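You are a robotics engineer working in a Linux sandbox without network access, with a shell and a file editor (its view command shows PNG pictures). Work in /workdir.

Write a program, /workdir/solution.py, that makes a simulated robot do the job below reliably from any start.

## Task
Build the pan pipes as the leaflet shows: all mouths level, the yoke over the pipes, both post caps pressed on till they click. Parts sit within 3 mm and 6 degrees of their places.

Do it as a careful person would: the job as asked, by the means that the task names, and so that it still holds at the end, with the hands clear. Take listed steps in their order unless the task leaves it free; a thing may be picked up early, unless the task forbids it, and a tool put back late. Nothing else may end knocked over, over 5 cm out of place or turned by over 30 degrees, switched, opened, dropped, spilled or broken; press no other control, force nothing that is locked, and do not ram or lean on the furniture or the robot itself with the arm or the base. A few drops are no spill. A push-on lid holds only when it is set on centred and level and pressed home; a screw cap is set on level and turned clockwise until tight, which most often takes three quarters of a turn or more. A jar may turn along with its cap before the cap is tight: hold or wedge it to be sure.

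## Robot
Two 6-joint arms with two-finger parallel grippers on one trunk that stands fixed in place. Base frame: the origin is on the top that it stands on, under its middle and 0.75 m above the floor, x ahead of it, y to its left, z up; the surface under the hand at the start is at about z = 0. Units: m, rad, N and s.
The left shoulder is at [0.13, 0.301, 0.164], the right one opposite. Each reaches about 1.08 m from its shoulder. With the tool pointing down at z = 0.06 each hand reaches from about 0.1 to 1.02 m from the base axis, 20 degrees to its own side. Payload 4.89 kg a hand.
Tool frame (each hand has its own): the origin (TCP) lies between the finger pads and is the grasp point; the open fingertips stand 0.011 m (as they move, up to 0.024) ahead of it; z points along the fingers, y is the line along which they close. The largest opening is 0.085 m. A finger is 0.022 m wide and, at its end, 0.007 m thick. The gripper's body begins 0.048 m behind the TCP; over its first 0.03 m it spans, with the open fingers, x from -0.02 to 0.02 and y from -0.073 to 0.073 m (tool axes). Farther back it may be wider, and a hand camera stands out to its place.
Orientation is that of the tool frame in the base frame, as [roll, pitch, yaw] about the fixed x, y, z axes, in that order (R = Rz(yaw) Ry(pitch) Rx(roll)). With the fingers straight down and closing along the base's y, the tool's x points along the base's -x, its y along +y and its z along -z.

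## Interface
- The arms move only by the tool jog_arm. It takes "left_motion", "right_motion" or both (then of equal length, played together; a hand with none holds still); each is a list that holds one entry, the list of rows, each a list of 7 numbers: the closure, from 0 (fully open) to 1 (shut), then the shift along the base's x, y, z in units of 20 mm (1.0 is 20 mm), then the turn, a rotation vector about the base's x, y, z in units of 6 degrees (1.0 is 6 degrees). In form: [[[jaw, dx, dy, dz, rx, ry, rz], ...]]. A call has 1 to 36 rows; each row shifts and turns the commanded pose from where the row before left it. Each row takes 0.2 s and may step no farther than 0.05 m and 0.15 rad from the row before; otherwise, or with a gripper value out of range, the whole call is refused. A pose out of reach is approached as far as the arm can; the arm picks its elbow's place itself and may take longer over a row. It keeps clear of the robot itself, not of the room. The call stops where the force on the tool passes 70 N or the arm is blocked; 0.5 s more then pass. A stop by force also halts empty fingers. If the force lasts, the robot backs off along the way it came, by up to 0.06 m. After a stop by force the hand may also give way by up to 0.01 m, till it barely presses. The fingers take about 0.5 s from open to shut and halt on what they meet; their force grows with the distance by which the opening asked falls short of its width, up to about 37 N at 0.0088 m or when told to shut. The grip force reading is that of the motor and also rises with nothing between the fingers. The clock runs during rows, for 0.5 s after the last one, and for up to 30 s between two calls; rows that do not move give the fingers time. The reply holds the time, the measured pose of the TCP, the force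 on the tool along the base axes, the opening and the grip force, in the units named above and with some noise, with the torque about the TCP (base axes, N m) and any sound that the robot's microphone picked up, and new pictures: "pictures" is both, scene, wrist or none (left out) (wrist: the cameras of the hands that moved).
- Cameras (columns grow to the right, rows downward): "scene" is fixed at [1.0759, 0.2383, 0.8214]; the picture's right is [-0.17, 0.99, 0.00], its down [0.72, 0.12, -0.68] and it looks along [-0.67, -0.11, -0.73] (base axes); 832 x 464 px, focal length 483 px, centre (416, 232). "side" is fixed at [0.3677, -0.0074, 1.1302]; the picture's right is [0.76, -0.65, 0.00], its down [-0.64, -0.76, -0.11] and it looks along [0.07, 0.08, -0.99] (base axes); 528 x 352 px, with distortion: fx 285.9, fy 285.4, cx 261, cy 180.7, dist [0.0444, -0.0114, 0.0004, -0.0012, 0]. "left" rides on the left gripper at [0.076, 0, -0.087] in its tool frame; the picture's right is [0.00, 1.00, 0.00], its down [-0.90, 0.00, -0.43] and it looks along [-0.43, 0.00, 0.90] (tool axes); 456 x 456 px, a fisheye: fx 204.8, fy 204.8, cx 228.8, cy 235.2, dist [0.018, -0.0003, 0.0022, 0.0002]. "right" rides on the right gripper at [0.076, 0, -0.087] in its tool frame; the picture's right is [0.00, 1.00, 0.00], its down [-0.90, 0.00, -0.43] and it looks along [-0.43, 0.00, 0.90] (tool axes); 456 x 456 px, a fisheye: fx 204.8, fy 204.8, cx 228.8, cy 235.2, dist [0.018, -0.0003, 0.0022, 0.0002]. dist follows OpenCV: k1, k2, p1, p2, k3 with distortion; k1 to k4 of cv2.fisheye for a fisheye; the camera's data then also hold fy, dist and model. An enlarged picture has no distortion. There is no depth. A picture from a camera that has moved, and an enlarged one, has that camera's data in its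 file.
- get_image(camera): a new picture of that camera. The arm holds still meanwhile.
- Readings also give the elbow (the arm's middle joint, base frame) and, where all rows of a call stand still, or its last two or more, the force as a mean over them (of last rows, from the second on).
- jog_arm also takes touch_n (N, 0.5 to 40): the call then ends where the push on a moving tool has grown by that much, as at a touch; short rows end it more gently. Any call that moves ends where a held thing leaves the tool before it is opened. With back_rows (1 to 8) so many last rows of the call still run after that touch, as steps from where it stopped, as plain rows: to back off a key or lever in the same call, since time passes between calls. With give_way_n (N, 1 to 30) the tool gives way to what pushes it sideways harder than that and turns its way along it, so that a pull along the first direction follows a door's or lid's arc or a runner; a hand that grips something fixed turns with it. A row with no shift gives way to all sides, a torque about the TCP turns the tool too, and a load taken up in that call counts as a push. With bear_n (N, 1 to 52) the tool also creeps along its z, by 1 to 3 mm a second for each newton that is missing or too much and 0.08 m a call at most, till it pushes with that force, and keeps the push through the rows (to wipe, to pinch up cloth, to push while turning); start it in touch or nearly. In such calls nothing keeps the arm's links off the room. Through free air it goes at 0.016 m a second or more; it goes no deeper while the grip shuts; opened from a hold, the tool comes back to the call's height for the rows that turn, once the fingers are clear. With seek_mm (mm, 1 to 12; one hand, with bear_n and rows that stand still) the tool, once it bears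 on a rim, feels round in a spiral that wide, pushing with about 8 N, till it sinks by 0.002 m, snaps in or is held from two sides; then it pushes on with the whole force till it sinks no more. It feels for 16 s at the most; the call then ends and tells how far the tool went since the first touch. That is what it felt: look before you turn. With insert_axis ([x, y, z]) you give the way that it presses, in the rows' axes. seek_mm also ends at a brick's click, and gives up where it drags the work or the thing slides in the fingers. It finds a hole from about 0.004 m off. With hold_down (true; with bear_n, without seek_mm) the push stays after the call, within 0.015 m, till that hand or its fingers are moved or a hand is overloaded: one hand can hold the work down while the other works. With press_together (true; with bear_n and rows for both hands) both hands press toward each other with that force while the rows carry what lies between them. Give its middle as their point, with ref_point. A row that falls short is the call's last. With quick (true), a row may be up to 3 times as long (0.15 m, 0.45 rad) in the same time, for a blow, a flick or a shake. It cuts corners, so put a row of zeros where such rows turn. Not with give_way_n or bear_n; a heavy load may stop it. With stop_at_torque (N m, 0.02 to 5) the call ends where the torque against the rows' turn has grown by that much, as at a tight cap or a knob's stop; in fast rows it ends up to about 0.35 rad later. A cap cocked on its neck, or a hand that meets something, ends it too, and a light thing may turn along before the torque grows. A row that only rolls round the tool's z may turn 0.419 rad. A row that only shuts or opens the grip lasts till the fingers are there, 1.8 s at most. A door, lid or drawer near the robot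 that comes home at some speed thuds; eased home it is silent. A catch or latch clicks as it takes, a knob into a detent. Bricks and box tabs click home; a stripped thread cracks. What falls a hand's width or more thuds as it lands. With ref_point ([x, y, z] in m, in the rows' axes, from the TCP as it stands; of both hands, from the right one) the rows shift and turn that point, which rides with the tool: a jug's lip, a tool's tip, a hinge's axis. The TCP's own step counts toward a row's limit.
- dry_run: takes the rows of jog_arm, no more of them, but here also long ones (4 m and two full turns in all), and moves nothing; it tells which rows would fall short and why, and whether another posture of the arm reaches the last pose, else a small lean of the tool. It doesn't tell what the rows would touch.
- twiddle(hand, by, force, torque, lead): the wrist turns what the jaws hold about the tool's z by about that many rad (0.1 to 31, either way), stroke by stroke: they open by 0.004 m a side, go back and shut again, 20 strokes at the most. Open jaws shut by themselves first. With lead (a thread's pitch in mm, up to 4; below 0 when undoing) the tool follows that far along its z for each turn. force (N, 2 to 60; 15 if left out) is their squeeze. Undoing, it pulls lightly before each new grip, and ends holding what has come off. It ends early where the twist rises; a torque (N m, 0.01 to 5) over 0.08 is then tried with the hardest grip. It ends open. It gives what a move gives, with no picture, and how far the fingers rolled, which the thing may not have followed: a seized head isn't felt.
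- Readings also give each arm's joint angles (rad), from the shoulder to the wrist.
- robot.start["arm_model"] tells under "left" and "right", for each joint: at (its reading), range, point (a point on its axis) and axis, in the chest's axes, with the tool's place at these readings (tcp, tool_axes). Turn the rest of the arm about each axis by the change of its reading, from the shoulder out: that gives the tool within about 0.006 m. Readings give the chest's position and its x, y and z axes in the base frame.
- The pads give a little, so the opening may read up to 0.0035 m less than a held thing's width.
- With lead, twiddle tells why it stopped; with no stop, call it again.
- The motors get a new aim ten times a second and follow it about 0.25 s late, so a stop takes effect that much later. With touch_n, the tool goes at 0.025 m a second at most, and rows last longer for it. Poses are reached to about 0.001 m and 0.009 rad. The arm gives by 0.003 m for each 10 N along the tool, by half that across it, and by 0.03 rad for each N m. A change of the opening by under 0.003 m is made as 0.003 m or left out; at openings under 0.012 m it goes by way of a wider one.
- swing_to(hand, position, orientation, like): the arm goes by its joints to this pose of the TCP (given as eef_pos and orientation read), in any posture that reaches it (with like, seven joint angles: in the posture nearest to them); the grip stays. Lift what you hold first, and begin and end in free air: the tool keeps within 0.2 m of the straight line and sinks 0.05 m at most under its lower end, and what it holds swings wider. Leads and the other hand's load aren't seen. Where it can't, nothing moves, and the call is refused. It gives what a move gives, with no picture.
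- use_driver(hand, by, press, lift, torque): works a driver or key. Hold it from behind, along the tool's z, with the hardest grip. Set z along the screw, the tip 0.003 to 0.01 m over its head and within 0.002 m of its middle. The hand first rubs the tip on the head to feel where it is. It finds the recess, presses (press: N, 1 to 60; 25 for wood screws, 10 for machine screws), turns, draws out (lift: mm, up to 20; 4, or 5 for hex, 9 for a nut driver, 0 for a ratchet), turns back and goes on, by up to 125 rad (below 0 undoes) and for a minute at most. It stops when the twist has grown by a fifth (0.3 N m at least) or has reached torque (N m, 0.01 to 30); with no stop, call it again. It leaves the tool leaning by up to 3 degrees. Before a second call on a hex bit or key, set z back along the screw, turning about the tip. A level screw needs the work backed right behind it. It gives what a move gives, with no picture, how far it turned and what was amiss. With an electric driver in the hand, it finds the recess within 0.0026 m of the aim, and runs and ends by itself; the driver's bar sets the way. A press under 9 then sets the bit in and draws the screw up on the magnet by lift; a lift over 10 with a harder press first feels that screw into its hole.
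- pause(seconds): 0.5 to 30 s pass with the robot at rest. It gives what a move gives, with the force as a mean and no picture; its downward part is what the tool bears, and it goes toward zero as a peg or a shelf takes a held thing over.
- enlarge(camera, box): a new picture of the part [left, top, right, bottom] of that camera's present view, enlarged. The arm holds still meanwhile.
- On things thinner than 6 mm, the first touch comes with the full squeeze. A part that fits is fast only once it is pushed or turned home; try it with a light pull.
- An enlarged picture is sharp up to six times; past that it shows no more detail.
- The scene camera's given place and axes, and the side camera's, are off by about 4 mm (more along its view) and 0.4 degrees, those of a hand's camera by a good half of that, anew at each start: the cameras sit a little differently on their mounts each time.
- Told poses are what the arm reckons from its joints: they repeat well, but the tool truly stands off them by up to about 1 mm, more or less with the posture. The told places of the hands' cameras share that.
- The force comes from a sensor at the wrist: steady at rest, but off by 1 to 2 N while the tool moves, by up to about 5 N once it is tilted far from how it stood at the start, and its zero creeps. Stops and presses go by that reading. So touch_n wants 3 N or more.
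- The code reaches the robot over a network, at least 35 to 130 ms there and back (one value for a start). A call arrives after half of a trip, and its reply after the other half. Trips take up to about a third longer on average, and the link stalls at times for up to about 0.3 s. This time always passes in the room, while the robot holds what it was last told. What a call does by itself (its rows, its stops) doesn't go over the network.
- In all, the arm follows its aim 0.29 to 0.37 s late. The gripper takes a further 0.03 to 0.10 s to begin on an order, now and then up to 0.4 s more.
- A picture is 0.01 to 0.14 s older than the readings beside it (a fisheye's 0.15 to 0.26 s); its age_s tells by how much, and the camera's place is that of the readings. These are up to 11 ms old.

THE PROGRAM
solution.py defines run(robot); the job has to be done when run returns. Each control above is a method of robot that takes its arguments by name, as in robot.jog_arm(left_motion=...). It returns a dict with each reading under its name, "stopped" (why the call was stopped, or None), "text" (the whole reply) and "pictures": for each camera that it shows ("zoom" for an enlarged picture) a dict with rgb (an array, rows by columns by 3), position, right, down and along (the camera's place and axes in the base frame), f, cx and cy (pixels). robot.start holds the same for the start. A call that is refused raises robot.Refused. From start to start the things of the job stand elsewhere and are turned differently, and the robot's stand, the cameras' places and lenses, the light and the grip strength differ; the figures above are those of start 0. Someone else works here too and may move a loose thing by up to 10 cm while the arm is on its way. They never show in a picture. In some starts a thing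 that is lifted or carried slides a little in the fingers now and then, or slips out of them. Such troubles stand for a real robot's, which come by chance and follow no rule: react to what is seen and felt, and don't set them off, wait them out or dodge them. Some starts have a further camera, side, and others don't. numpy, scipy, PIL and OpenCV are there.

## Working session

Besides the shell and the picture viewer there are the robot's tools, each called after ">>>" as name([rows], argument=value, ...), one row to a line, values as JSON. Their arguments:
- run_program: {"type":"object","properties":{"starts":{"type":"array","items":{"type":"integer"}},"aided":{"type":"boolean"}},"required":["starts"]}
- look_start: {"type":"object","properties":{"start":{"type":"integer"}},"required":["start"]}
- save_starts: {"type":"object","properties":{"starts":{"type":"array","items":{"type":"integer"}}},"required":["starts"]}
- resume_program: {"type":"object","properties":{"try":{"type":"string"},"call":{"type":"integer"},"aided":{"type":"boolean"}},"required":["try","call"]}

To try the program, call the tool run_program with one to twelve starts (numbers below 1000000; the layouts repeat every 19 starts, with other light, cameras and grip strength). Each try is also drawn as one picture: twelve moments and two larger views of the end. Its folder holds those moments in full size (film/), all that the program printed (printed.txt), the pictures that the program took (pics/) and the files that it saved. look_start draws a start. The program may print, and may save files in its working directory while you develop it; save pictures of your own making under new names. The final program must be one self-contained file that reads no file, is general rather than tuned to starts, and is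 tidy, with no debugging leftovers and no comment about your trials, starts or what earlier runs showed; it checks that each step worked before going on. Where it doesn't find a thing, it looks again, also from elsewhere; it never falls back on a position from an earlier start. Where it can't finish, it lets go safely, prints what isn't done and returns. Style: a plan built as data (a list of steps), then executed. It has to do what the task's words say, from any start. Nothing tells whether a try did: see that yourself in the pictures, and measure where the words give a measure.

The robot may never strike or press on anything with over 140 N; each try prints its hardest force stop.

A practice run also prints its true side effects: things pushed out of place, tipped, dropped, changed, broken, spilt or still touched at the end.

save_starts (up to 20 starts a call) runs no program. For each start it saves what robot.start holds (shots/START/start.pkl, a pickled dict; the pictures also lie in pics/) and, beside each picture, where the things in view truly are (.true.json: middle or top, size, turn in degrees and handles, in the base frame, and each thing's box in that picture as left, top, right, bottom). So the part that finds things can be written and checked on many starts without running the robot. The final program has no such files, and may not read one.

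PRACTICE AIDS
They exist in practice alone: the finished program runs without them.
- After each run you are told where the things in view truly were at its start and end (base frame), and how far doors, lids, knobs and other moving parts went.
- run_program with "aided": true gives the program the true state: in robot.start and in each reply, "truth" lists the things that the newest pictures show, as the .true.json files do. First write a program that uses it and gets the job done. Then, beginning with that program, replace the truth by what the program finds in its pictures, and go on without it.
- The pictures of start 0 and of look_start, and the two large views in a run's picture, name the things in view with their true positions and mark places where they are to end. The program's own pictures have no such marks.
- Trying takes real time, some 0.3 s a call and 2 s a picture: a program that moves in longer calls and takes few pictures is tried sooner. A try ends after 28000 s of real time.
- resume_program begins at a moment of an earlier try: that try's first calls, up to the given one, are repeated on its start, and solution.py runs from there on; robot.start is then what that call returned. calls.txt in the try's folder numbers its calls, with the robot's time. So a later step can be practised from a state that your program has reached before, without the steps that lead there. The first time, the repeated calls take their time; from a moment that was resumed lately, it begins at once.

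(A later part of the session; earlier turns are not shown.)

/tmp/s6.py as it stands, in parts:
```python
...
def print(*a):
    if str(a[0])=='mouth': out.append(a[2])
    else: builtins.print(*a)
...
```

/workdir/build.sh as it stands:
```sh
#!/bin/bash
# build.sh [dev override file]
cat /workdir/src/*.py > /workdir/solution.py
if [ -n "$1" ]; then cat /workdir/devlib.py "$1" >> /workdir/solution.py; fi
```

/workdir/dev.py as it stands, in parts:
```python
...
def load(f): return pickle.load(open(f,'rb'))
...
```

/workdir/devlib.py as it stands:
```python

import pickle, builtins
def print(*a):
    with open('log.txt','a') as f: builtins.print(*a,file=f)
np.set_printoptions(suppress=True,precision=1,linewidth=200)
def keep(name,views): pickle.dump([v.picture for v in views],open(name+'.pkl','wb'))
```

```bash
cd /workdir && cat src/f_job.py; cat runs/016_start0/log.txt; ls runs/016_start0
```

```text
# ---------------------------------------------------------------- the job

SAFE_HEIGHT = 0.26
TWIST = 0.06 * np.array([1, 2, 1, 0, -1, -2, -1, 0])


class Job:
    """What is known of the room, and the steps that build the pan pipes."""

    def __init__(self, robot):
        self.robot, readings = robot, dict(robot.start)
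        self.arms = [Arm(robot, side, readings) for side in ("left", "right")]
        self.arm = self.board = self.frame = self.held = self.grip = None
        self.pipes, self.yoke, self.caps = [Pipe(i) for i in range(len(NOTES))], Yoke(), [Cap(), Cap()]
        self.stands = np.zeros((0, 3))

    # -- getting to know the room

    def locate_board(self):
        views = [View(picture, Lens()) for picture in self.robot.start["pictures"].values()]
        self.board = find_board(views)
        for arm in self.arms:
            if self.board is None:
                arm.travel(Pose((0.42, 0.7 * arm.base[1], 0.40), tool_axes(np.pi)), 0.40)
                views.append(arm.look())
                self.board = find_board(views[-2:])
        if self.board is None:
            raise Trouble("the board with the kit is not to be seen")
        self.arm, idle = sorted(self.arms, key=lambda arm: np.linalg.norm(arm.base - self.board.p))
        idle.travel(Pose(idle.base + (0.36, 0.3 * idle.base[1], 0.38), tool_axes(np.pi)), 0.38)

    def survey(self, shift=0.0):
        """Pictures of the whole board from a zigzag of stations."""
        stations = [self.board((x + shift, 0, 0)) + (0.075 if k % 2 else 0.0, 0, 0)
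                    for k, x in enumerate(np.linspace(-0.36, 0.36, 7))]
        if np.linalg.norm(stations[0] - self.arm.pose.p) > np.linalg.norm(stations[-1] - self.arm.pose.p):
            stations.reverse()
        views = []
        for station in stations:
            self.arm.travel(self.arm.camera_over(station, 0.28, np.pi), 0.28)
            views.append(self.arm.look())
        return views

    def locate_kit(self):
        views = self.survey()
        keep("survey", views)
        balance(views, self.board)
        self.frame = find_frame(views, self.board)
        if self.frame is None:
            raise Trouble("the frame is not to be seen")
        mouths = find_pipes(views, self.board, self.frame, LENGTHS)
        if mouths is None:
            raise Trouble("not all pipes are to be seen")
        self.calibrate(mouths[0], floor_at(self.board, mouths[0]) + LENGTHS[0])
        self.board = fit_board(views, self.board)
        self.frame = find_frame(views, self.board)
        print("board", self.board.p * 1000)
        for pipe, mouth in zip(self.pipes, find_pipes(views, self.board, self.frame, LENGTHS)):
            pipe.pose = Pose([*mouth[:2], floor_at(self.board, mouth) + pipe.height])
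        self.yoke.pose = find_yoke(views, self.board, self.frame)
        holder = block((-HOLDER_HALF, -HOLDER_HALF, 0), (HOLDER_HALF, HOLDER_HALF, HOLDER_TOP))
        sleeper = block((-0.005, -0.025, -YOKE_REST), (0.005, 0.025, -YOKE_THICK))
        self.stands = np.vstack([Pose.flat(pipe.pose.p * [1, 1, 0], self.board.yaw)(holder) for pipe in self.pipes]
                                + [self.yoke.pose(sleeper + (x, 0, 0)) for x in (-0.09, 0.09)])
        for cap, top in zip(self.caps, find_caps(views, self.board, self.obstacles())):
            cap.pose = Pose(top)

    def obstacles(self, but=None):
        parts = [part for part in (*self.pipes, self.yoke, *self.caps) if part is not but and part.pose is not None]
        return np.vstack([self.stands, self.frame(frame_body())] + [part.pose(part.body) for part in parts])

    def calibrate(self, mouth, height):
        """Learns how the camera sits on the hand, by looking at one pipe's mouth from many sides."""
        arm, lens = self.arm, self.arm.lens
        mouth, sights = np.array([*mouth[:2], height]), []

        def solve():
            def misses(x):
                lens.error = x[:6]
                spread = [(view.project([*x[6:], height]) - pixel) / view.focal * np.linalg.norm(view.told.p - mouth)
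                          for view, pixel in sights]
                return np.r_[np.concatenate(spread) / 0.0003, x[:3] / 0.004, x[3:6] / 0.005]

            fit = least_squares(misses, np.r_[lens.error, mouth[:2]], x_scale=0.001, loss="soft_l1", f_scale=2.0)
            mouth[:2] = fit.x[6:]
            return np.abs(misses(fit.x)[:-6]) * 0.0003

        for heading, rise, ahead, aside in ((180, 0.06, 0.04, 0), (180, 0.16, 0.07, 0.06), (90, 0.16, 0, -0.06),
                                            (90, 0.05, 0.08, 0), (180, 0.05, 0, -0.04), (270, 0.17, 0.08, -0.06),
                                            (270, 0.16, 0, 0.05), (270, 0.05, 0.08, 0.04), (270, 0.05, 0, 0)):
            axes = tool_axes(np.radians(heading))
            goal = Pose(mouth + UP * rise - axes @ (ahead, aside, 0), axes)
            if arm.solve(goal) is None:
                continue
            arm.travel(goal, height + 0.05)
            view = arm.zoom(mouth, 0.03)
            seen = spot_mouth(view, mouth, 0.02)
            if seen is not None:
                sights.append((view, view.project(seen)))
                misses = solve()
        keep("calib", [v for v, _ in sights])
        print("calib", len(sights), lens.error * 1000, misses * 1000, mouth * 1000)
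        if len(sights) < 6 or np.median(misses) > 0.0005:
            raise Trouble("the camera could not be calibrated")
        lens.calibrated = True

    def measure_frame(self):
        arm, views = self.arm, []
        heading = self.frame.yaw % (2 * np.pi)
        for end, aside in ((-1, 0.04), (-1, -0.04), (1, -0.04), (1, 0.04)):
            arm.travel(arm.camera_over(self.frame((0.07 * end, aside, 0)), SAFE_HEIGHT, heading), SAFE_HEIGHT)
            views.append((end, arm.zoom(self.frame([(end * POST_X, 0, PIN_TOP), RIMS[4 + 4 * end], RIMS[4 + end]]), 0.016)))

        def pins(frame):
            return [pin_outline(view, frame, end) for end, view in views]

        def sockets(frame):
            return [socket_outline(view, frame, 4 + end * i) for end, view in views for i in range(1, 5)]

        keep("frame", [v for _, v in views])
        frame, _ = fit_pose(self.frame, pins, [0.01, 0.01, 0, 0, 0, 0.05], (0.007, 0.005, 0.003, 0.002, 0.001))
        frame, share = fit_pose(frame, lambda f: pins(f) + sockets(f), [0.002, 0.002, 0, 0, 0, 0.01], (0.001, 0.0007))
        print("frame", frame.p * 1000, np.degrees(frame.yaw) * 100, round(share, 2))
        if share < 0.5:
            raise Trouble("the frame could not be measured")
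        self.frame = frame

    def sight_frame(self, sockets, ends):
        """Corrects the frame's place by how these sockets and pins show from where the hand is."""
        view = self.arm.zoom(self.frame([*RIMS[sockets], *[(end * POST_X, 0, PIN_TOP) for end in ends]]), 0.016)
        frame, share = fit_pose(self.frame, lambda f: [socket_outline(view, f, i) for i in sockets]
                                + [pin_outline(view, f, end) for end in ends], [0.002, 0.002, 0, 0, 0, 0], (0.0012, 0.0009, 0.0007))
        print("  frame", (frame.p - self.frame.p) * 1000, round(share, 2))
        if share > 0.3:
            self.frame = frame

    # -- taking and carrying

    def grasps(self, part, headings, tilts):
        """The tool poses that take the part and touch nothing else, each with its cost."""
        obstacles, floor = self.obstacles(part), floor_at(self.board, part.pose.p)
        if floor < BOARD_TOP:
            rims = [rectangle(BOARD_HALF - inset, BOARD_TOP, 0.003) for inset in np.arange(0, 0.05, 0.003)]
            obstacles = np.vstack([obstacles, self.board(np.vstack([rectangle(BOARD_HALF, 0.004, 0.003), *rims]))])
        obstacles = obstacles[np.linalg.norm((obstacles - part.pose.p)[:, :2], axis=1) < 0.25]
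        for heading, tilt in itertools.product(headings, tilts):
            for rank, aside in enumerate((0.005, 0.007, 0.009) if tilt else (0, 0.003, -0.003, 0.006, -0.006)):
                tool = part.grasp(floor, heading, tilt, aside)
                room = clearance(tool, part.GAPE, obstacles)
                if room > 0.0005:
                    yield 0.5 * (tilt > 0) + tilt + 0.05 * rank + 0.001 / room, heading, tilt, tool
                if room > 0.01:
                    break

    def choose_grasp(self, part, wanted):
        """The roomiest and most upright grasp, near the wanted heading, that the arm can get to."""
        options = self.grasps(part, part.headings(), np.radians([0, 15, 22, 30, 38]))
        for cost, heading, tilt, tool in sorted(options, key=lambda o: o[0] + 0.1 * abs(wrap(o[1] - wanted))):
            if self.arm.solve(tool) is None:
                continue
            why = self.arm.objection(*self.arm.arch(tool, SAFE_HEIGHT))
            print(" grasp", part.name, round(np.degrees(heading)), round(np.degrees(tilt)), round(cost, 2), str(why)[:200])
            if not why:
                return heading, tilt, tool
        raise Trouble(f"the {part.name} is out of reach")

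    def take(self, part, wanted):
        arm = self.arm
        heading, tilt, goal = self.choose_grasp(part, wanted)

        def grasp(reach):
            seen = part.spot(arm, reach)
            if seen is None:
                raise Trouble(f"the {part.name} is not where it was")
            part.pose = seen
            options = list(self.grasps(part, [min(part.headings(), key=lambda h: abs(wrap(h - heading)))], [tilt]))
            if not options:
                raise Trouble(f"there is no room to take the {part.name}")
            return min(options, key=lambda option: option[0])[-1]

        arm.jaw = 1 - part.GAPE / OPENING
        arm.travel(goal.shifted(UP * (part.BITE + 0.02)), SAFE_HEIGHT)
        goal = grasp(0.02)
        arm.move(goal.shifted(UP * (part.BITE + 0.004)))
        arm.move(goal, touch_n=8)
        grasp(0.005)
        arm.set_opening(0)
        print(" width", arm.width, arm.read("grip_force"), arm.read("contact_force"))
        if abs(arm.width - part.WIDTH) > 0.004:
            raise Trouble(f"the {part.name} is not in the fingers")
        arm.holding, self.held, self.grip = True, part, arm.pose.inverse() * part.pose
        return tilt

    def carried(self):
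        return self.arm.pose * self.grip

    def measure_held(self):
        arm, part = self.arm, self.held
        outlines = part.look_in_hand(arm, self.carried())
        fitted, share = fit_pose(self.carried(), outlines, part.DOUBT_IN_HAND, (0.005, 0.003, 0.002, 0.001, 0.0007))
        change = self.carried().inverse() * fitted
        self.count = getattr(self, "count", 0) + 1
        pickle.dump(({id(o.view): o.view.picture for o in outlines(fitted)}, fitted.p, fitted.R, arm.lens.error, arm.lens.gain, part.name), open(f"held{self.count}.pkl", "wb"))
        print(" held", self.count, change.p * 1000, turn_of(change.R) * 1000, (change(part.foot) - part.foot) * 1000, round(share, 2), arm.width)
        self.grip = arm.pose.inverse() * fitted

    def release(self, pose, opening, rise):
        self.held.pose, self.held = pose, None
        self.arm.set_opening(opening)
        self.arm.move(self.arm.aim.shifted(UP * rise))

    def line_up(self, top, heading, yaw=None):
        """Brings the carried part's top to the place, making up for the arm's own small miss."""
        arm = self.arm
        goal = tool_for(self.grip, top, heading, yaw)
        arm.move(goal)
        for _ in range(2):
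            miss = (top + self.held.foot - self.carried()(self.held.foot)) * [1, 1, 0]
            print(" miss", miss * 1000)
            if np.linalg.norm(miss) < 0.0006:
                break
            arm.move(arm.aim.shifted(miss))

    def lower(self, height):
        """Lets the carried part down till its top is at the height, stirring it where it catches."""
        arm = self.arm
        line = arm.aim
        for radius in (0, 0.001, 0.0015, 0.002):
            if radius:
                start = Pose([*line.p[:2], arm.aim.p[2]], line.R)
                reply = arm.follow([start.shifted(d) for d in np.tile(ring(radius, n=6), (2, 1))] + [start],
                                   bear_n=3, insert_axis=[0, 0, -1])
                print(" stir", self.carried().p * 1000, reply["stopped"], arm.read("contact_force"))
            if self.carried().p[2] > height + 0.0015:
                reply = arm.follow(arm.path([arm.aim.shifted(UP * (height - 0.001 - self.carried().p[2]))], 0.003), touch_n=3)
                print(" lower", self.carried().p * 1000, str(reply["stopped"])[:20], arm.read("contact_force"), arm.read("wrist_torque") * 100, reply.get("sound"))
            if self.carried().p[2] < height + 0.0015:
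                return True
        return False

    # -- building

    def fit_pipe(self, index):
        arm, pipe, heading = self.arm, self.pipes[index], self.frame.yaw % (2 * np.pi)
        self.take(pipe, heading)
        home = self.frame((SOCKET_X[index], 0, MOUTH_LEVEL))
        high = home + UP * (pipe.height + 0.012)
        arm.travel(tool_for(self.grip, high, heading), high[2] - 0.012)
        self.measure_held()
        for attempt in range(5):
            arm.move(tool_for(self.grip, [*home[:2], self.carried().p[2]], heading),
                     tool_for(self.grip, home + UP * (SOCKET_DEPTH + 0.02), heading), step=0.02)
            self.measure_held()
            self.sight_frame(list(range(index + 1, 9))[:3], [1] * (index > 5))
            home = self.frame((SOCKET_X[index], 0, MOUTH_LEVEL))
            self.line_up(home + UP * (SOCKET_DEPTH + 0.002), heading)
            start, before = arm.aim, np.inf
            while MOUTH_LEVEL + 0.0015 < self.carried().p[2] < before - 0.004:
                before = self.carried().p[2]
                reply = arm.follow([Pose(arm.aim.p, start.R @ turn(UP * a)) for a in np.tile(TWIST, 3)], bear_n=4)
                print(" after", (self.carried()(pipe.foot) - pipe.foot - home) * 1000, reply["stopped"], arm.read("contact_force"))
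            if self.carried().p[2] < MOUTH_LEVEL + 0.0025:
                break
        else:
            raise Trouble(f"the {pipe.name} did not go in")
        self.release(Pose(home), 0.03, 0.055)
        pipe.spot(arm, 0.008)

    def fit_yoke(self):
        arm, yoke, yaw = self.arm, self.yoke, self.frame.yaw
        self.take(yoke, yaw)
        heading = min((yaw + np.array([0, np.pi])) % (2 * np.pi), key=lambda h: abs(h - heading_of(arm.pose.R)))
        home = self.frame((0, 0, SHOULDER + YOKE_THICK))
        over_pipes = home + UP * (MOUTH_LEVEL - SHOULDER + 0.003)
        arm.move(arm.aim.shifted(UP * 0.04))
        self.measure_held()
        arm.travel(tool_for(self.grip, over_pipes + UP * 0.008, heading, yaw), SAFE_HEIGHT)
        self.measure_held()
        self.line_up(over_pipes, heading, yaw)
        self.lower(home[2])
        self.release(Pose.flat(home, yaw), yoke.GAPE, 0.07)
        yoke.spot(arm, 0.01)

    def set_down(self):
        """Stands the carried part on a free place of the board."""
        arm, part, obstacles = self.arm, self.held, self.obstacles(self.held)
        places = Grid(self.board, BOARD_HALF - 0.04, 0.02).points.reshape(-1, 3)
        room = np.array([np.linalg.norm((obstacles - place)[:, :2], axis=1).min() for place in places])
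        heading = heading_of(arm.pose.R)
        for place in places[np.argsort(-room)]:
            top = place + UP * (BOARD_TOP + part.height)
            goal = tool_for(self.grip, top, heading)
            if np.linalg.norm(place - arm.base) > 0.3 and clearance(goal, part.GAPE, obstacles) > 0.015 and arm.solve(goal) is not None:
                break
        print(" set down", top * 1000)
        arm.travel(goal.shifted(UP * 0.006), SAFE_HEIGHT)
        self.measure_held()
        arm.follow(arm.path([goal.shifted(-UP * 0.003)], 0.002), touch_n=4)
        self.release(Pose([*self.carried().p[:2], top[2]]), part.GAPE, 0.04)

    def fit_cap(self, index):
        arm, cap, end = self.arm, self.caps[index], (-1, 1)[index]
        heading = (self.frame.yaw + (end < 0) * np.pi) % (2 * np.pi)
        if self.take(cap, heading):
            self.set_down()
            self.take(cap, heading)
        home = self.frame((end * POST_X, 0, SHOULDER + YOKE_THICK + CAP_HEIGHT))
        over_pin = home + UP * (PIN_TOP - SHOULDER - YOKE_THICK + 0.002)
        arm.travel(tool_for(self.grip, over_pin + UP * 0.02, heading), SAFE_HEIGHT)
        self.measure_held()
        self.sight_frame([], [end])
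        home = self.frame((end * POST_X, 0, home[2]))
        self.line_up([*home[:2], over_pin[2]], heading)
        self.lower(home[2] + 0.005)
        reply = arm.follow([arm.aim] * 8, bear_n=15)
        print(" cap15", (self.carried().p - home) * 1000, reply["stopped"], arm.read("contact_force"), reply["text"][reply["text"].index("chest axes"):][60:])
        arm.follow([arm.aim] * 3)
        print(" rest", (self.carried().p - home) * 1000, arm.read("contact_force"))
        self.measure_held()
        self.release(Pose(home), cap.GAPE, 0.03)
        cap.spot(arm, 0.004)
        arm.set_opening(0)
        arm.move(Pose(home + UP * (FINGERTIP + 0.008), tool_axes(heading)))
        for force in (4, 15, 30, 50):
            reply = arm.follow([arm.aim] * 8, bear_n=force)
            print(" press", force, (arm.pose.p - UP * FINGERTIP - home) * 1000, reply["stopped"], arm.read("contact_force"), [k for k in reply if "left" not in k and "right" not in k], reply["text"][reply["text"].index("chest axes"):][60:])
        arm.move(arm.aim.shifted(UP * 0.03))
        arm.set_opening(cap.GAPE)
        cap.spot(arm, 0.004)


STEP 13 fit_cap [0] 382.2
 grasp post cap 90 0 0.05 None
  cap [371.  418.8  24. ] 1.0
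  cap [371.  418.5  24. ] 0.97
 width 0.0156 36.5 [-0.1  0.2  0.1]
 held 21 [-0.2  1.   0.1] [0. 0. 0.] [-0.2  1.   0.1] 0.96 0.0156
  frame [ 0.  -0.1  0. ] 0.63
 miss [ 0.3 -0.2 -0. ]
 lower [360.  166.3 182.3] None [-0.2  0.   0.1] [ 1. -3.  1.] None
 cap15 [ 0.3  0.2 -0.1] None [-3.5  1.7 13.6] 2, -0.0001, 1.0]]
heard: snap
 rest [ 0.3  0.2 -0.1] [-3.4  1.8 13.4]
 held 22 [-0.2 -0.8  0.1] [0. 0. 0.] [-0.2 -0.8  0.1] 0.9 0.0156
   again [-0.2  0.  -5.6]
  cap [360.4 165.6 178. ] 1.0
 press 4 [ 0.  -0.3  0.1] None [-0.5  0.6  5.4] ['stopped', 'text', 'time', 'chest position', 'chest axes', 'pictures'] 0.0, 1.0]]
 press 15 [ 0.1 -0.3  0. ] None [-2.8  1.6 13.1] ['stopped', 'text', 'time', 'chest position', 'chest axes', 'pictures'] 2, -0.0001, 1.0]]
 press 30 [ 0.4 -0.4 -0.1] None [-6.4  3.2 31. ] ['stopped', 'text', 'time', 'chest position', 'chest axes', 'pictures'] 4, -0.0002, 1.0]]
 press 50 [ 0.5 -0.4 -0.1] None [-7.5  5.1 48.9] ['stopped', 'text', 'time', 'chest position', 'chest axes', 'pictures'] 6, -0.0002, 1.0]]
   again [ -0.5   0.8 -19. ]
  cap [360.7 165.7 178. ] 1.0
STEP 14 fit_cap [1] 430.7
 grasp post cap 270 0 0.02 None
  cap [173.2  74.4  24. ] 0.98
  cap [173.3  74.6  24. ] 1.0
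 width 0.0156 36.5 [ 0.  -0.4  0.2]
 held 23 [ 0.5 -0.5  0. ] [0. 0. 0.] [ 0.5 -0.5  0. ] 0.84 0.0156
  frame [0.6 0.  0. ] 0.69
 miss [-0.  -0.1  0. ]
 lower [360.6 -45.8 182. ] None [-0.6  0.   0.1] [ 0. -9.  1.] None
 cap15 [ 0.4 -0.6  0.7] None [-2.9  3.  14.4] 0.0, 1.0]]
 rest [ 0.5 -0.6  0.7] [-2.6  2.6 14.4]
 held 24 [-0.1  0.4  0.1] [0. 0. 0.] [-0.1  0.4  0.1] 0.82 0.0156
   again [ 0.   0.3 -5.8]
  cap [361.  -45.2 178. ] 1.0
 press 4 [-0.2  0.3  1.4] None [-1.3  0.7  4.6] ['stopped', 'text', 'time', 'chest position', 'chest axes', 'pictures'] 0.0, 1.0]]
 press 15 [-0.1  0.3  1.3] None [-3.   2.5 14. ] ['stopped', 'text', 'time', 'chest position', 'chest axes', 'pictures'] 0.0, 1.0]]
 press 30 [0.2 0.4 0.1] None [-5.4  5.  29.6] ['stopped', 'text', 'time', 'chest position', 'chest axes', 'heard', 'pictures'] 04, 0.0001, 1.0]]
heard: snap
 press 50 [0.4 0.2 0. ] None [-8.6  8.2 50.5] ['stopped', 'text', 'time', 'chest position', 'chest axes', 'pictures'] 06, 0.0001, 1.0]]
   again [ -0.3   0.1 -22. ]
  cap [360.9 -46.4 178. ] 1.0
calls.txt
film
film.png
held21.pkl
held22.pkl
held23.pkl
held24.pkl
log.txt
pics
printed.txt
solution.py
state13.pkl
state14.pkl
```

```bash
cd /workdir; grep -A1 -E "^ after" runs/015_start0/log.txt | grep spot; grep -A1 -E "^ after" runs/015_start12/log.txt | grep spot; grep -E "held|  frame" runs/015_start12/log.txt; sed -n 1,22p runs/015_start12/log.txt; sed -n '/STEP 12/,$p' runs/015_start12/log.txt; cat runs/015_start12/printed.txt | head -30; ls shots/3; python3 -c "
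import json;d=json.load(open('shots/3/pics/000_scene.true.json'));print(json.dumps(d)[:1500])"
```

```text
  spot [ 0.1 -0.1  0. ] -0.1 0.54 1.0
  spot [0.4 0.1 0. ] -0.2 0.58 1.0
  spot [ 0.3 -0.1  0. ] -0.2 0.57 1.0
  spot [ 0.1 -0.3  0. ] -0.2 0.55 1.0
  spot [-0.4  0.4  0. ] -0.1 0.54 1.0
  spot [ 0.4 -0.3  0. ] -0.1 0.55 1.0
  spot [ 0.  -0.4  0. ] -0.1 0.54 1.0
  spot [ 0.6 -0.1  0. ] 0.0 0.54 1.0
  spot [0.  0.1 0. ] -0.1 0.55 1.0
  spot [ 1.  -0.7  0. ] -0.8 0.53 1.0
  spot [0.4 0.3 0. ] -0.9 0.55 1.0
  spot [-0.1 -0.1  0. ] -0.7 0.54 1.0
  spot [ 0.  -0.6  0. ] -1.1 0.53 1.0
  spot [0.  0.3 0. ] -1.0 0.53 1.0
  spot [-0.3 -0.3  0. ] -0.8 0.54 1.0
  spot [0.2 0.2 0. ] -0.8 0.55 1.0
  spot [ 0.2 -0.6  0. ] -0.7 0.53 1.0
  spot [-0.3 -0.3  0. ] -1.2 0.52 1.0
 held 1 [ 0.1  1.2 -0.8] [-5.   2.3 -0. ] [-0.3  0.3 -0.8] 0.99 0.0152
 held 2 [-0.2 -0.3  0.6] [1.  0.3 0. ] [-0.3 -0.2  0.6] 1.0 0.0152
  frame [-0.4  0.2  0. ] 0.91
 held 3 [-0.3  0.2 -0.6] [-0.6  2.8  0. ] [-0.7  0.1 -0.6] 0.84 0.0156
 held 4 [-0.2 -0.3 -0.2] [ 1.3  0.4 -0. ] [-0.2 -0.1 -0.2] 1.0 0.0156
  frame [ 0.3 -0.6  0. ] 0.92
 held 5 [-0.3  0.2 -0.7] [-5.4  2.1  0. ] [-0.5 -0.6 -0.7] 0.82 0.0156
 held 6 [ 0.1 -0.3  0.8] [1.2 0.2 0. ] [ 0.1 -0.1  0.8] 0.94 0.0156
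  frame [-0.   0.3  0. ] 0.93
 held 7 [-0.   0.9 -1. ] [1.3 3.1 0. ] [-0.5  1.1 -1. ] 0.86 0.0156
 held 8 [ 0.3 -1.   0.6] [2.9 1.6 0. ] [ 0.1 -0.6  0.6] 0.87 0.0156
  frame [ 0.1 -0.1  0. ] 0.96
 held 9 [ 0.   0.6 -0.3] [-4.7  0.6  0. ] [-0.  -0.  -0.3] 0.84 0.0156
 held 10 [ 0.4 -0.4 -0.1] [ 0.9 -1.5 -0. ] [ 0.6 -0.3 -0.1] 0.96 0.0156
  frame [0.2 0.2 0. ] 0.99
 held 11 [-0.6 -0.1 -0.4] [ 0.1  0.5 -0. ] [-0.6 -0.1 -0.4] 0.84 0.0156
 held 12 [ 0.1  0.3 -0.2] [ 0.9  0.6 -0. ] [ 0.   0.4 -0.2] 0.92 0.0156
  frame [-0.2 -0.1  0. ] 0.98
 held 13 [ 0.1  0.  -0. ] [-2.7 -2.7  0. ] [ 0.3 -0.3 -0. ] 0.88 0.0156
 held 14 [-0.1 -0.2  0.1] [-0.4 -0.4  0. ] [-0.1 -0.2  0.1] 0.98 0.0156
  frame [ 0.2 -0.1  0. ] 0.94
 held 15 [-0.2  0.1 -0.2] [ 0.4  2.5 -0. ] [-0.4  0.1 -0.2] 0.83 0.0156
 held 16 [-0.1  0.1 -0. ] [ 2.1 -0.1 -0. ] [-0.1  0.3 -0. ] 0.96 0.0156
  frame [-0.3  0.3  0. ] 0.94
 held 17 [-0.4 -0.1 -0.2] [-1.9 -3.1 -0. ] [-0.1 -0.3 -0.2] 0.82 0.0156
 held 18 [ 0.  -0.3  0. ] [ 0.3 -1.2 -0. ] [ 0.1 -0.2  0. ] 0.96 0.0156
  frame [ 0.3 -0.3  0. ] 0.96
 held 19 [-0.7 -0.2 -1.7] [-0.  -1.8 -1.8] [-0.7 -0.2 -1.7] 0.85 0.032
 held 20 [-0.1 -0.1 -3.2] [-0.1  1.5  1.1] [-0.2 -0.1 -3.2] 0.78 0.032
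STEP 0 locate_board [] 0.0
STEP 1 locate_kit [] 6.5
mouths [[410.7 310.7 310.7 310.7 410.7 410.7 410.7 310.7 311.3 308. ]
 [524.  593.3 663.3 523.3 104.  593.4  34.  104.  -36.  568. ]
 [174.7 140.1  96.7 118.4  91.6  81.9 132.  154.4 106.6  75. ]
 [ 54.8  51.3  50.3  45.8  41.7  41.2  38.4  37.3  36.6  17.9]]
  spot [-2.2 -0.5  0. ] -7.8 0.68 1.0
  spot [ 1.8 -1.4  0. ] -7.7 0.64 1.0
  spot [ 0.1 -8.4 -0. ] -3.0 0.68 1.0
  spot [-0.7 -0.3  0. ] -2.5 0.73 1.0
  spot [-0.1  0.1  0. ] -1.5 0.67 1.0
  spot [-0.   0.2  0. ] -1.6 0.72 1.0
  spot [ 0.2  0.  -0. ] -1.6 0.64 1.0
  spot [-0.  0.  0.] -1.6 0.71 1.0
  spot [-0.1  0.   0. ] -1.4 0.59 1.0
calib 9 [-3.5 -1.3 -8.2  4.6 -1.8 -0.2] [0.1 0.1 0.  0.  0.1 0.  0.  0.  0.  0.  0.  0.  0.1 0.  0.  0.  0.1 0. ] [404.6 519.7 182.9]
board [324.5 309.4   0. ]
mouths [[305.  404.5 304.2 304.6 404.5 404.4 404.7 304.9 304.5 301.8]
 [589.3 519.6 659.3 519.3  99.6 588.9  30.3 -40.  100.  564. ]
 [147.  181.4 103.4 125.1  98.8  89.3 139.4 114.  161.3  82.4]
 [ 51.5  51.3  50.   47.3  41.7  41.2  37.2  37.2  35.8  17.7]]
caps [(np.float32(0.21), array([148.5, 316.8,  15. ])), (np.float32(0.2), array([379. , 151.6,  24. ])), (np.float32(0.17), array([152.5, 316.9,  24. ])), (np.float32(0.11), array([293.3, 727.3,  15. ])), (np.float32(0.11), array([301.8, 557.3,  24. ])), (np.float32(0.11), array([411.5,   1.7,  24. ]))]
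STEP 12 fit_yoke [] 385.9
 grasp yoke 90 22 0.92 None
  yoke [214.8 309.7  29. ] -89.7093110530936 0.78
  yoke [214.8 309.7  29. ] -89.78633062884802 0.78
 width 0.032 21.4 [-0.6  1.9 -0.9]
 held 19 [-0.7 -0.2 -1.7] [-0.  -1.8 -1.8] [-0.7 -0.2 -1.7] 0.85 0.032
 held 20 [-0.1 -0.1 -3.2] [-0.1  1.5  1.1] [-0.2 -0.1 -3.2] 0.78 0.032
 miss [ 0.3 -0.1  0. ]
 lower [359.6 310.3 161.7] None [-0.7  1.3  1.1] [-25.  -5.   2.] None
  yoke [359.8 309.3 162. ] -89.55748484377324 0.72
STEP 13 fit_cap [0] 414.4
 grasp post cap 105 30 1.28 None
  cap [146.6 315.6  15. ] 0.82
Traceback (most recent call last):
  File "solution.py", line 1179, in run
    print("STEP",n,name,a,job.arms[0].readings['time']); getattr(job,name)(*a)
                                                         ~~~~~~~~~~~~~~~~~^^^^
  File "solution.py", line 1122, in fit_cap
    if self.take(cap, heading):
       ~~~~~~~~~^^^^^^^^^^^^^^
  File "solution.py", line 1003, in take
    arm.move(goal, touch_n=8)
    ~~~~~~~~^^^^^^^^^^^^^^^^^
  File "solution.py", line 421, in move
    raise Trouble(f"the {self.side} hand fell short: {reply['stopped'] or 'out of reach'}")
<run_path>.Trouble: the left hand fell short: stopped in row 2 (left hand): the force on the tool changed by as much as was asked; the commanded pose now lies on the row's line, as far along as the tool got

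pics
start.pkl
{"time_s": 0.0, "things": [{"name": "do pipe", "centre": [0.405, 0.32, 0.096], "size": [0.016, 0.016, 0.174], "yaw": -90.0, "tilt": 0, "foot_top_z": [0.009, 0.183], "box": [302, 150, 318, 214]}, {"name": "re pipe", "centre": [0.305, -0.1, 0.087], "size": [0.016, 0.016, 0.156], "yaw": -90.0, "tilt": 0, "foot_top_z": [0.009, 0.165], "box": [330, 296, 348, 363]}, {"name": "mi pipe", "centre": [0.305, 0.39, 0.079], "size": [0.016, 0.016, 0.14], "yaw": -90.0, "tilt": 0, "foot_top_z": [0.009, 0.149], "box": [248, 160, 263, 210]}, {"name": "fa pipe", "centre": [0.405, -0.17, 0.075], "size": [0.016, 0.016, 0.133], "yaw": -90.0, "tilt": 0, "foot_top_z": [0.009, 0.142], "box": [413, 314, 424, 371]}, {"name": "sol pipe", "centre": [0.305, 0.32, 0.069], "size": [0.016, 0.016, 0.119], "yaw": -90.0, "tilt": 0, "foot_top_z": [0.009, 0.128], "box": [259, 184, 274, 226]}, {"name": "la pipe", "centre": [0.305, -0.24, 0.063], "size": [0.016, 0.016, 0.107], "yaw": -90.0, "tilt": 0, "foot_top_z": [0.009, 0.116], "box": [371, 387, 385, 434]}, {"name": "si pipe", "centre": [0.305, 0.46, 0.057], "size": [0.016, 0.016, 0.097], "yaw": -90.0, "tilt": 0, "foot_top_z": [0.009, 0.106], "box": [244, 164, 255, 195]}, {"name": "high do pipe", "centre": [0.405, -0.1, 0.055], "size": [0.016, 0.016, 0.092], "yaw": -90.0, "tilt": 0, "foot_top_z": [0.009, 0.101], "box": [392, 304, 402, 341]}, {"name": "high re pipe", "centre": [0.405, 0.39, 0.051], "size": [0.016, 0.016, 0.083], "yaw": -90.0, "tilt": 0, "foot_top
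```

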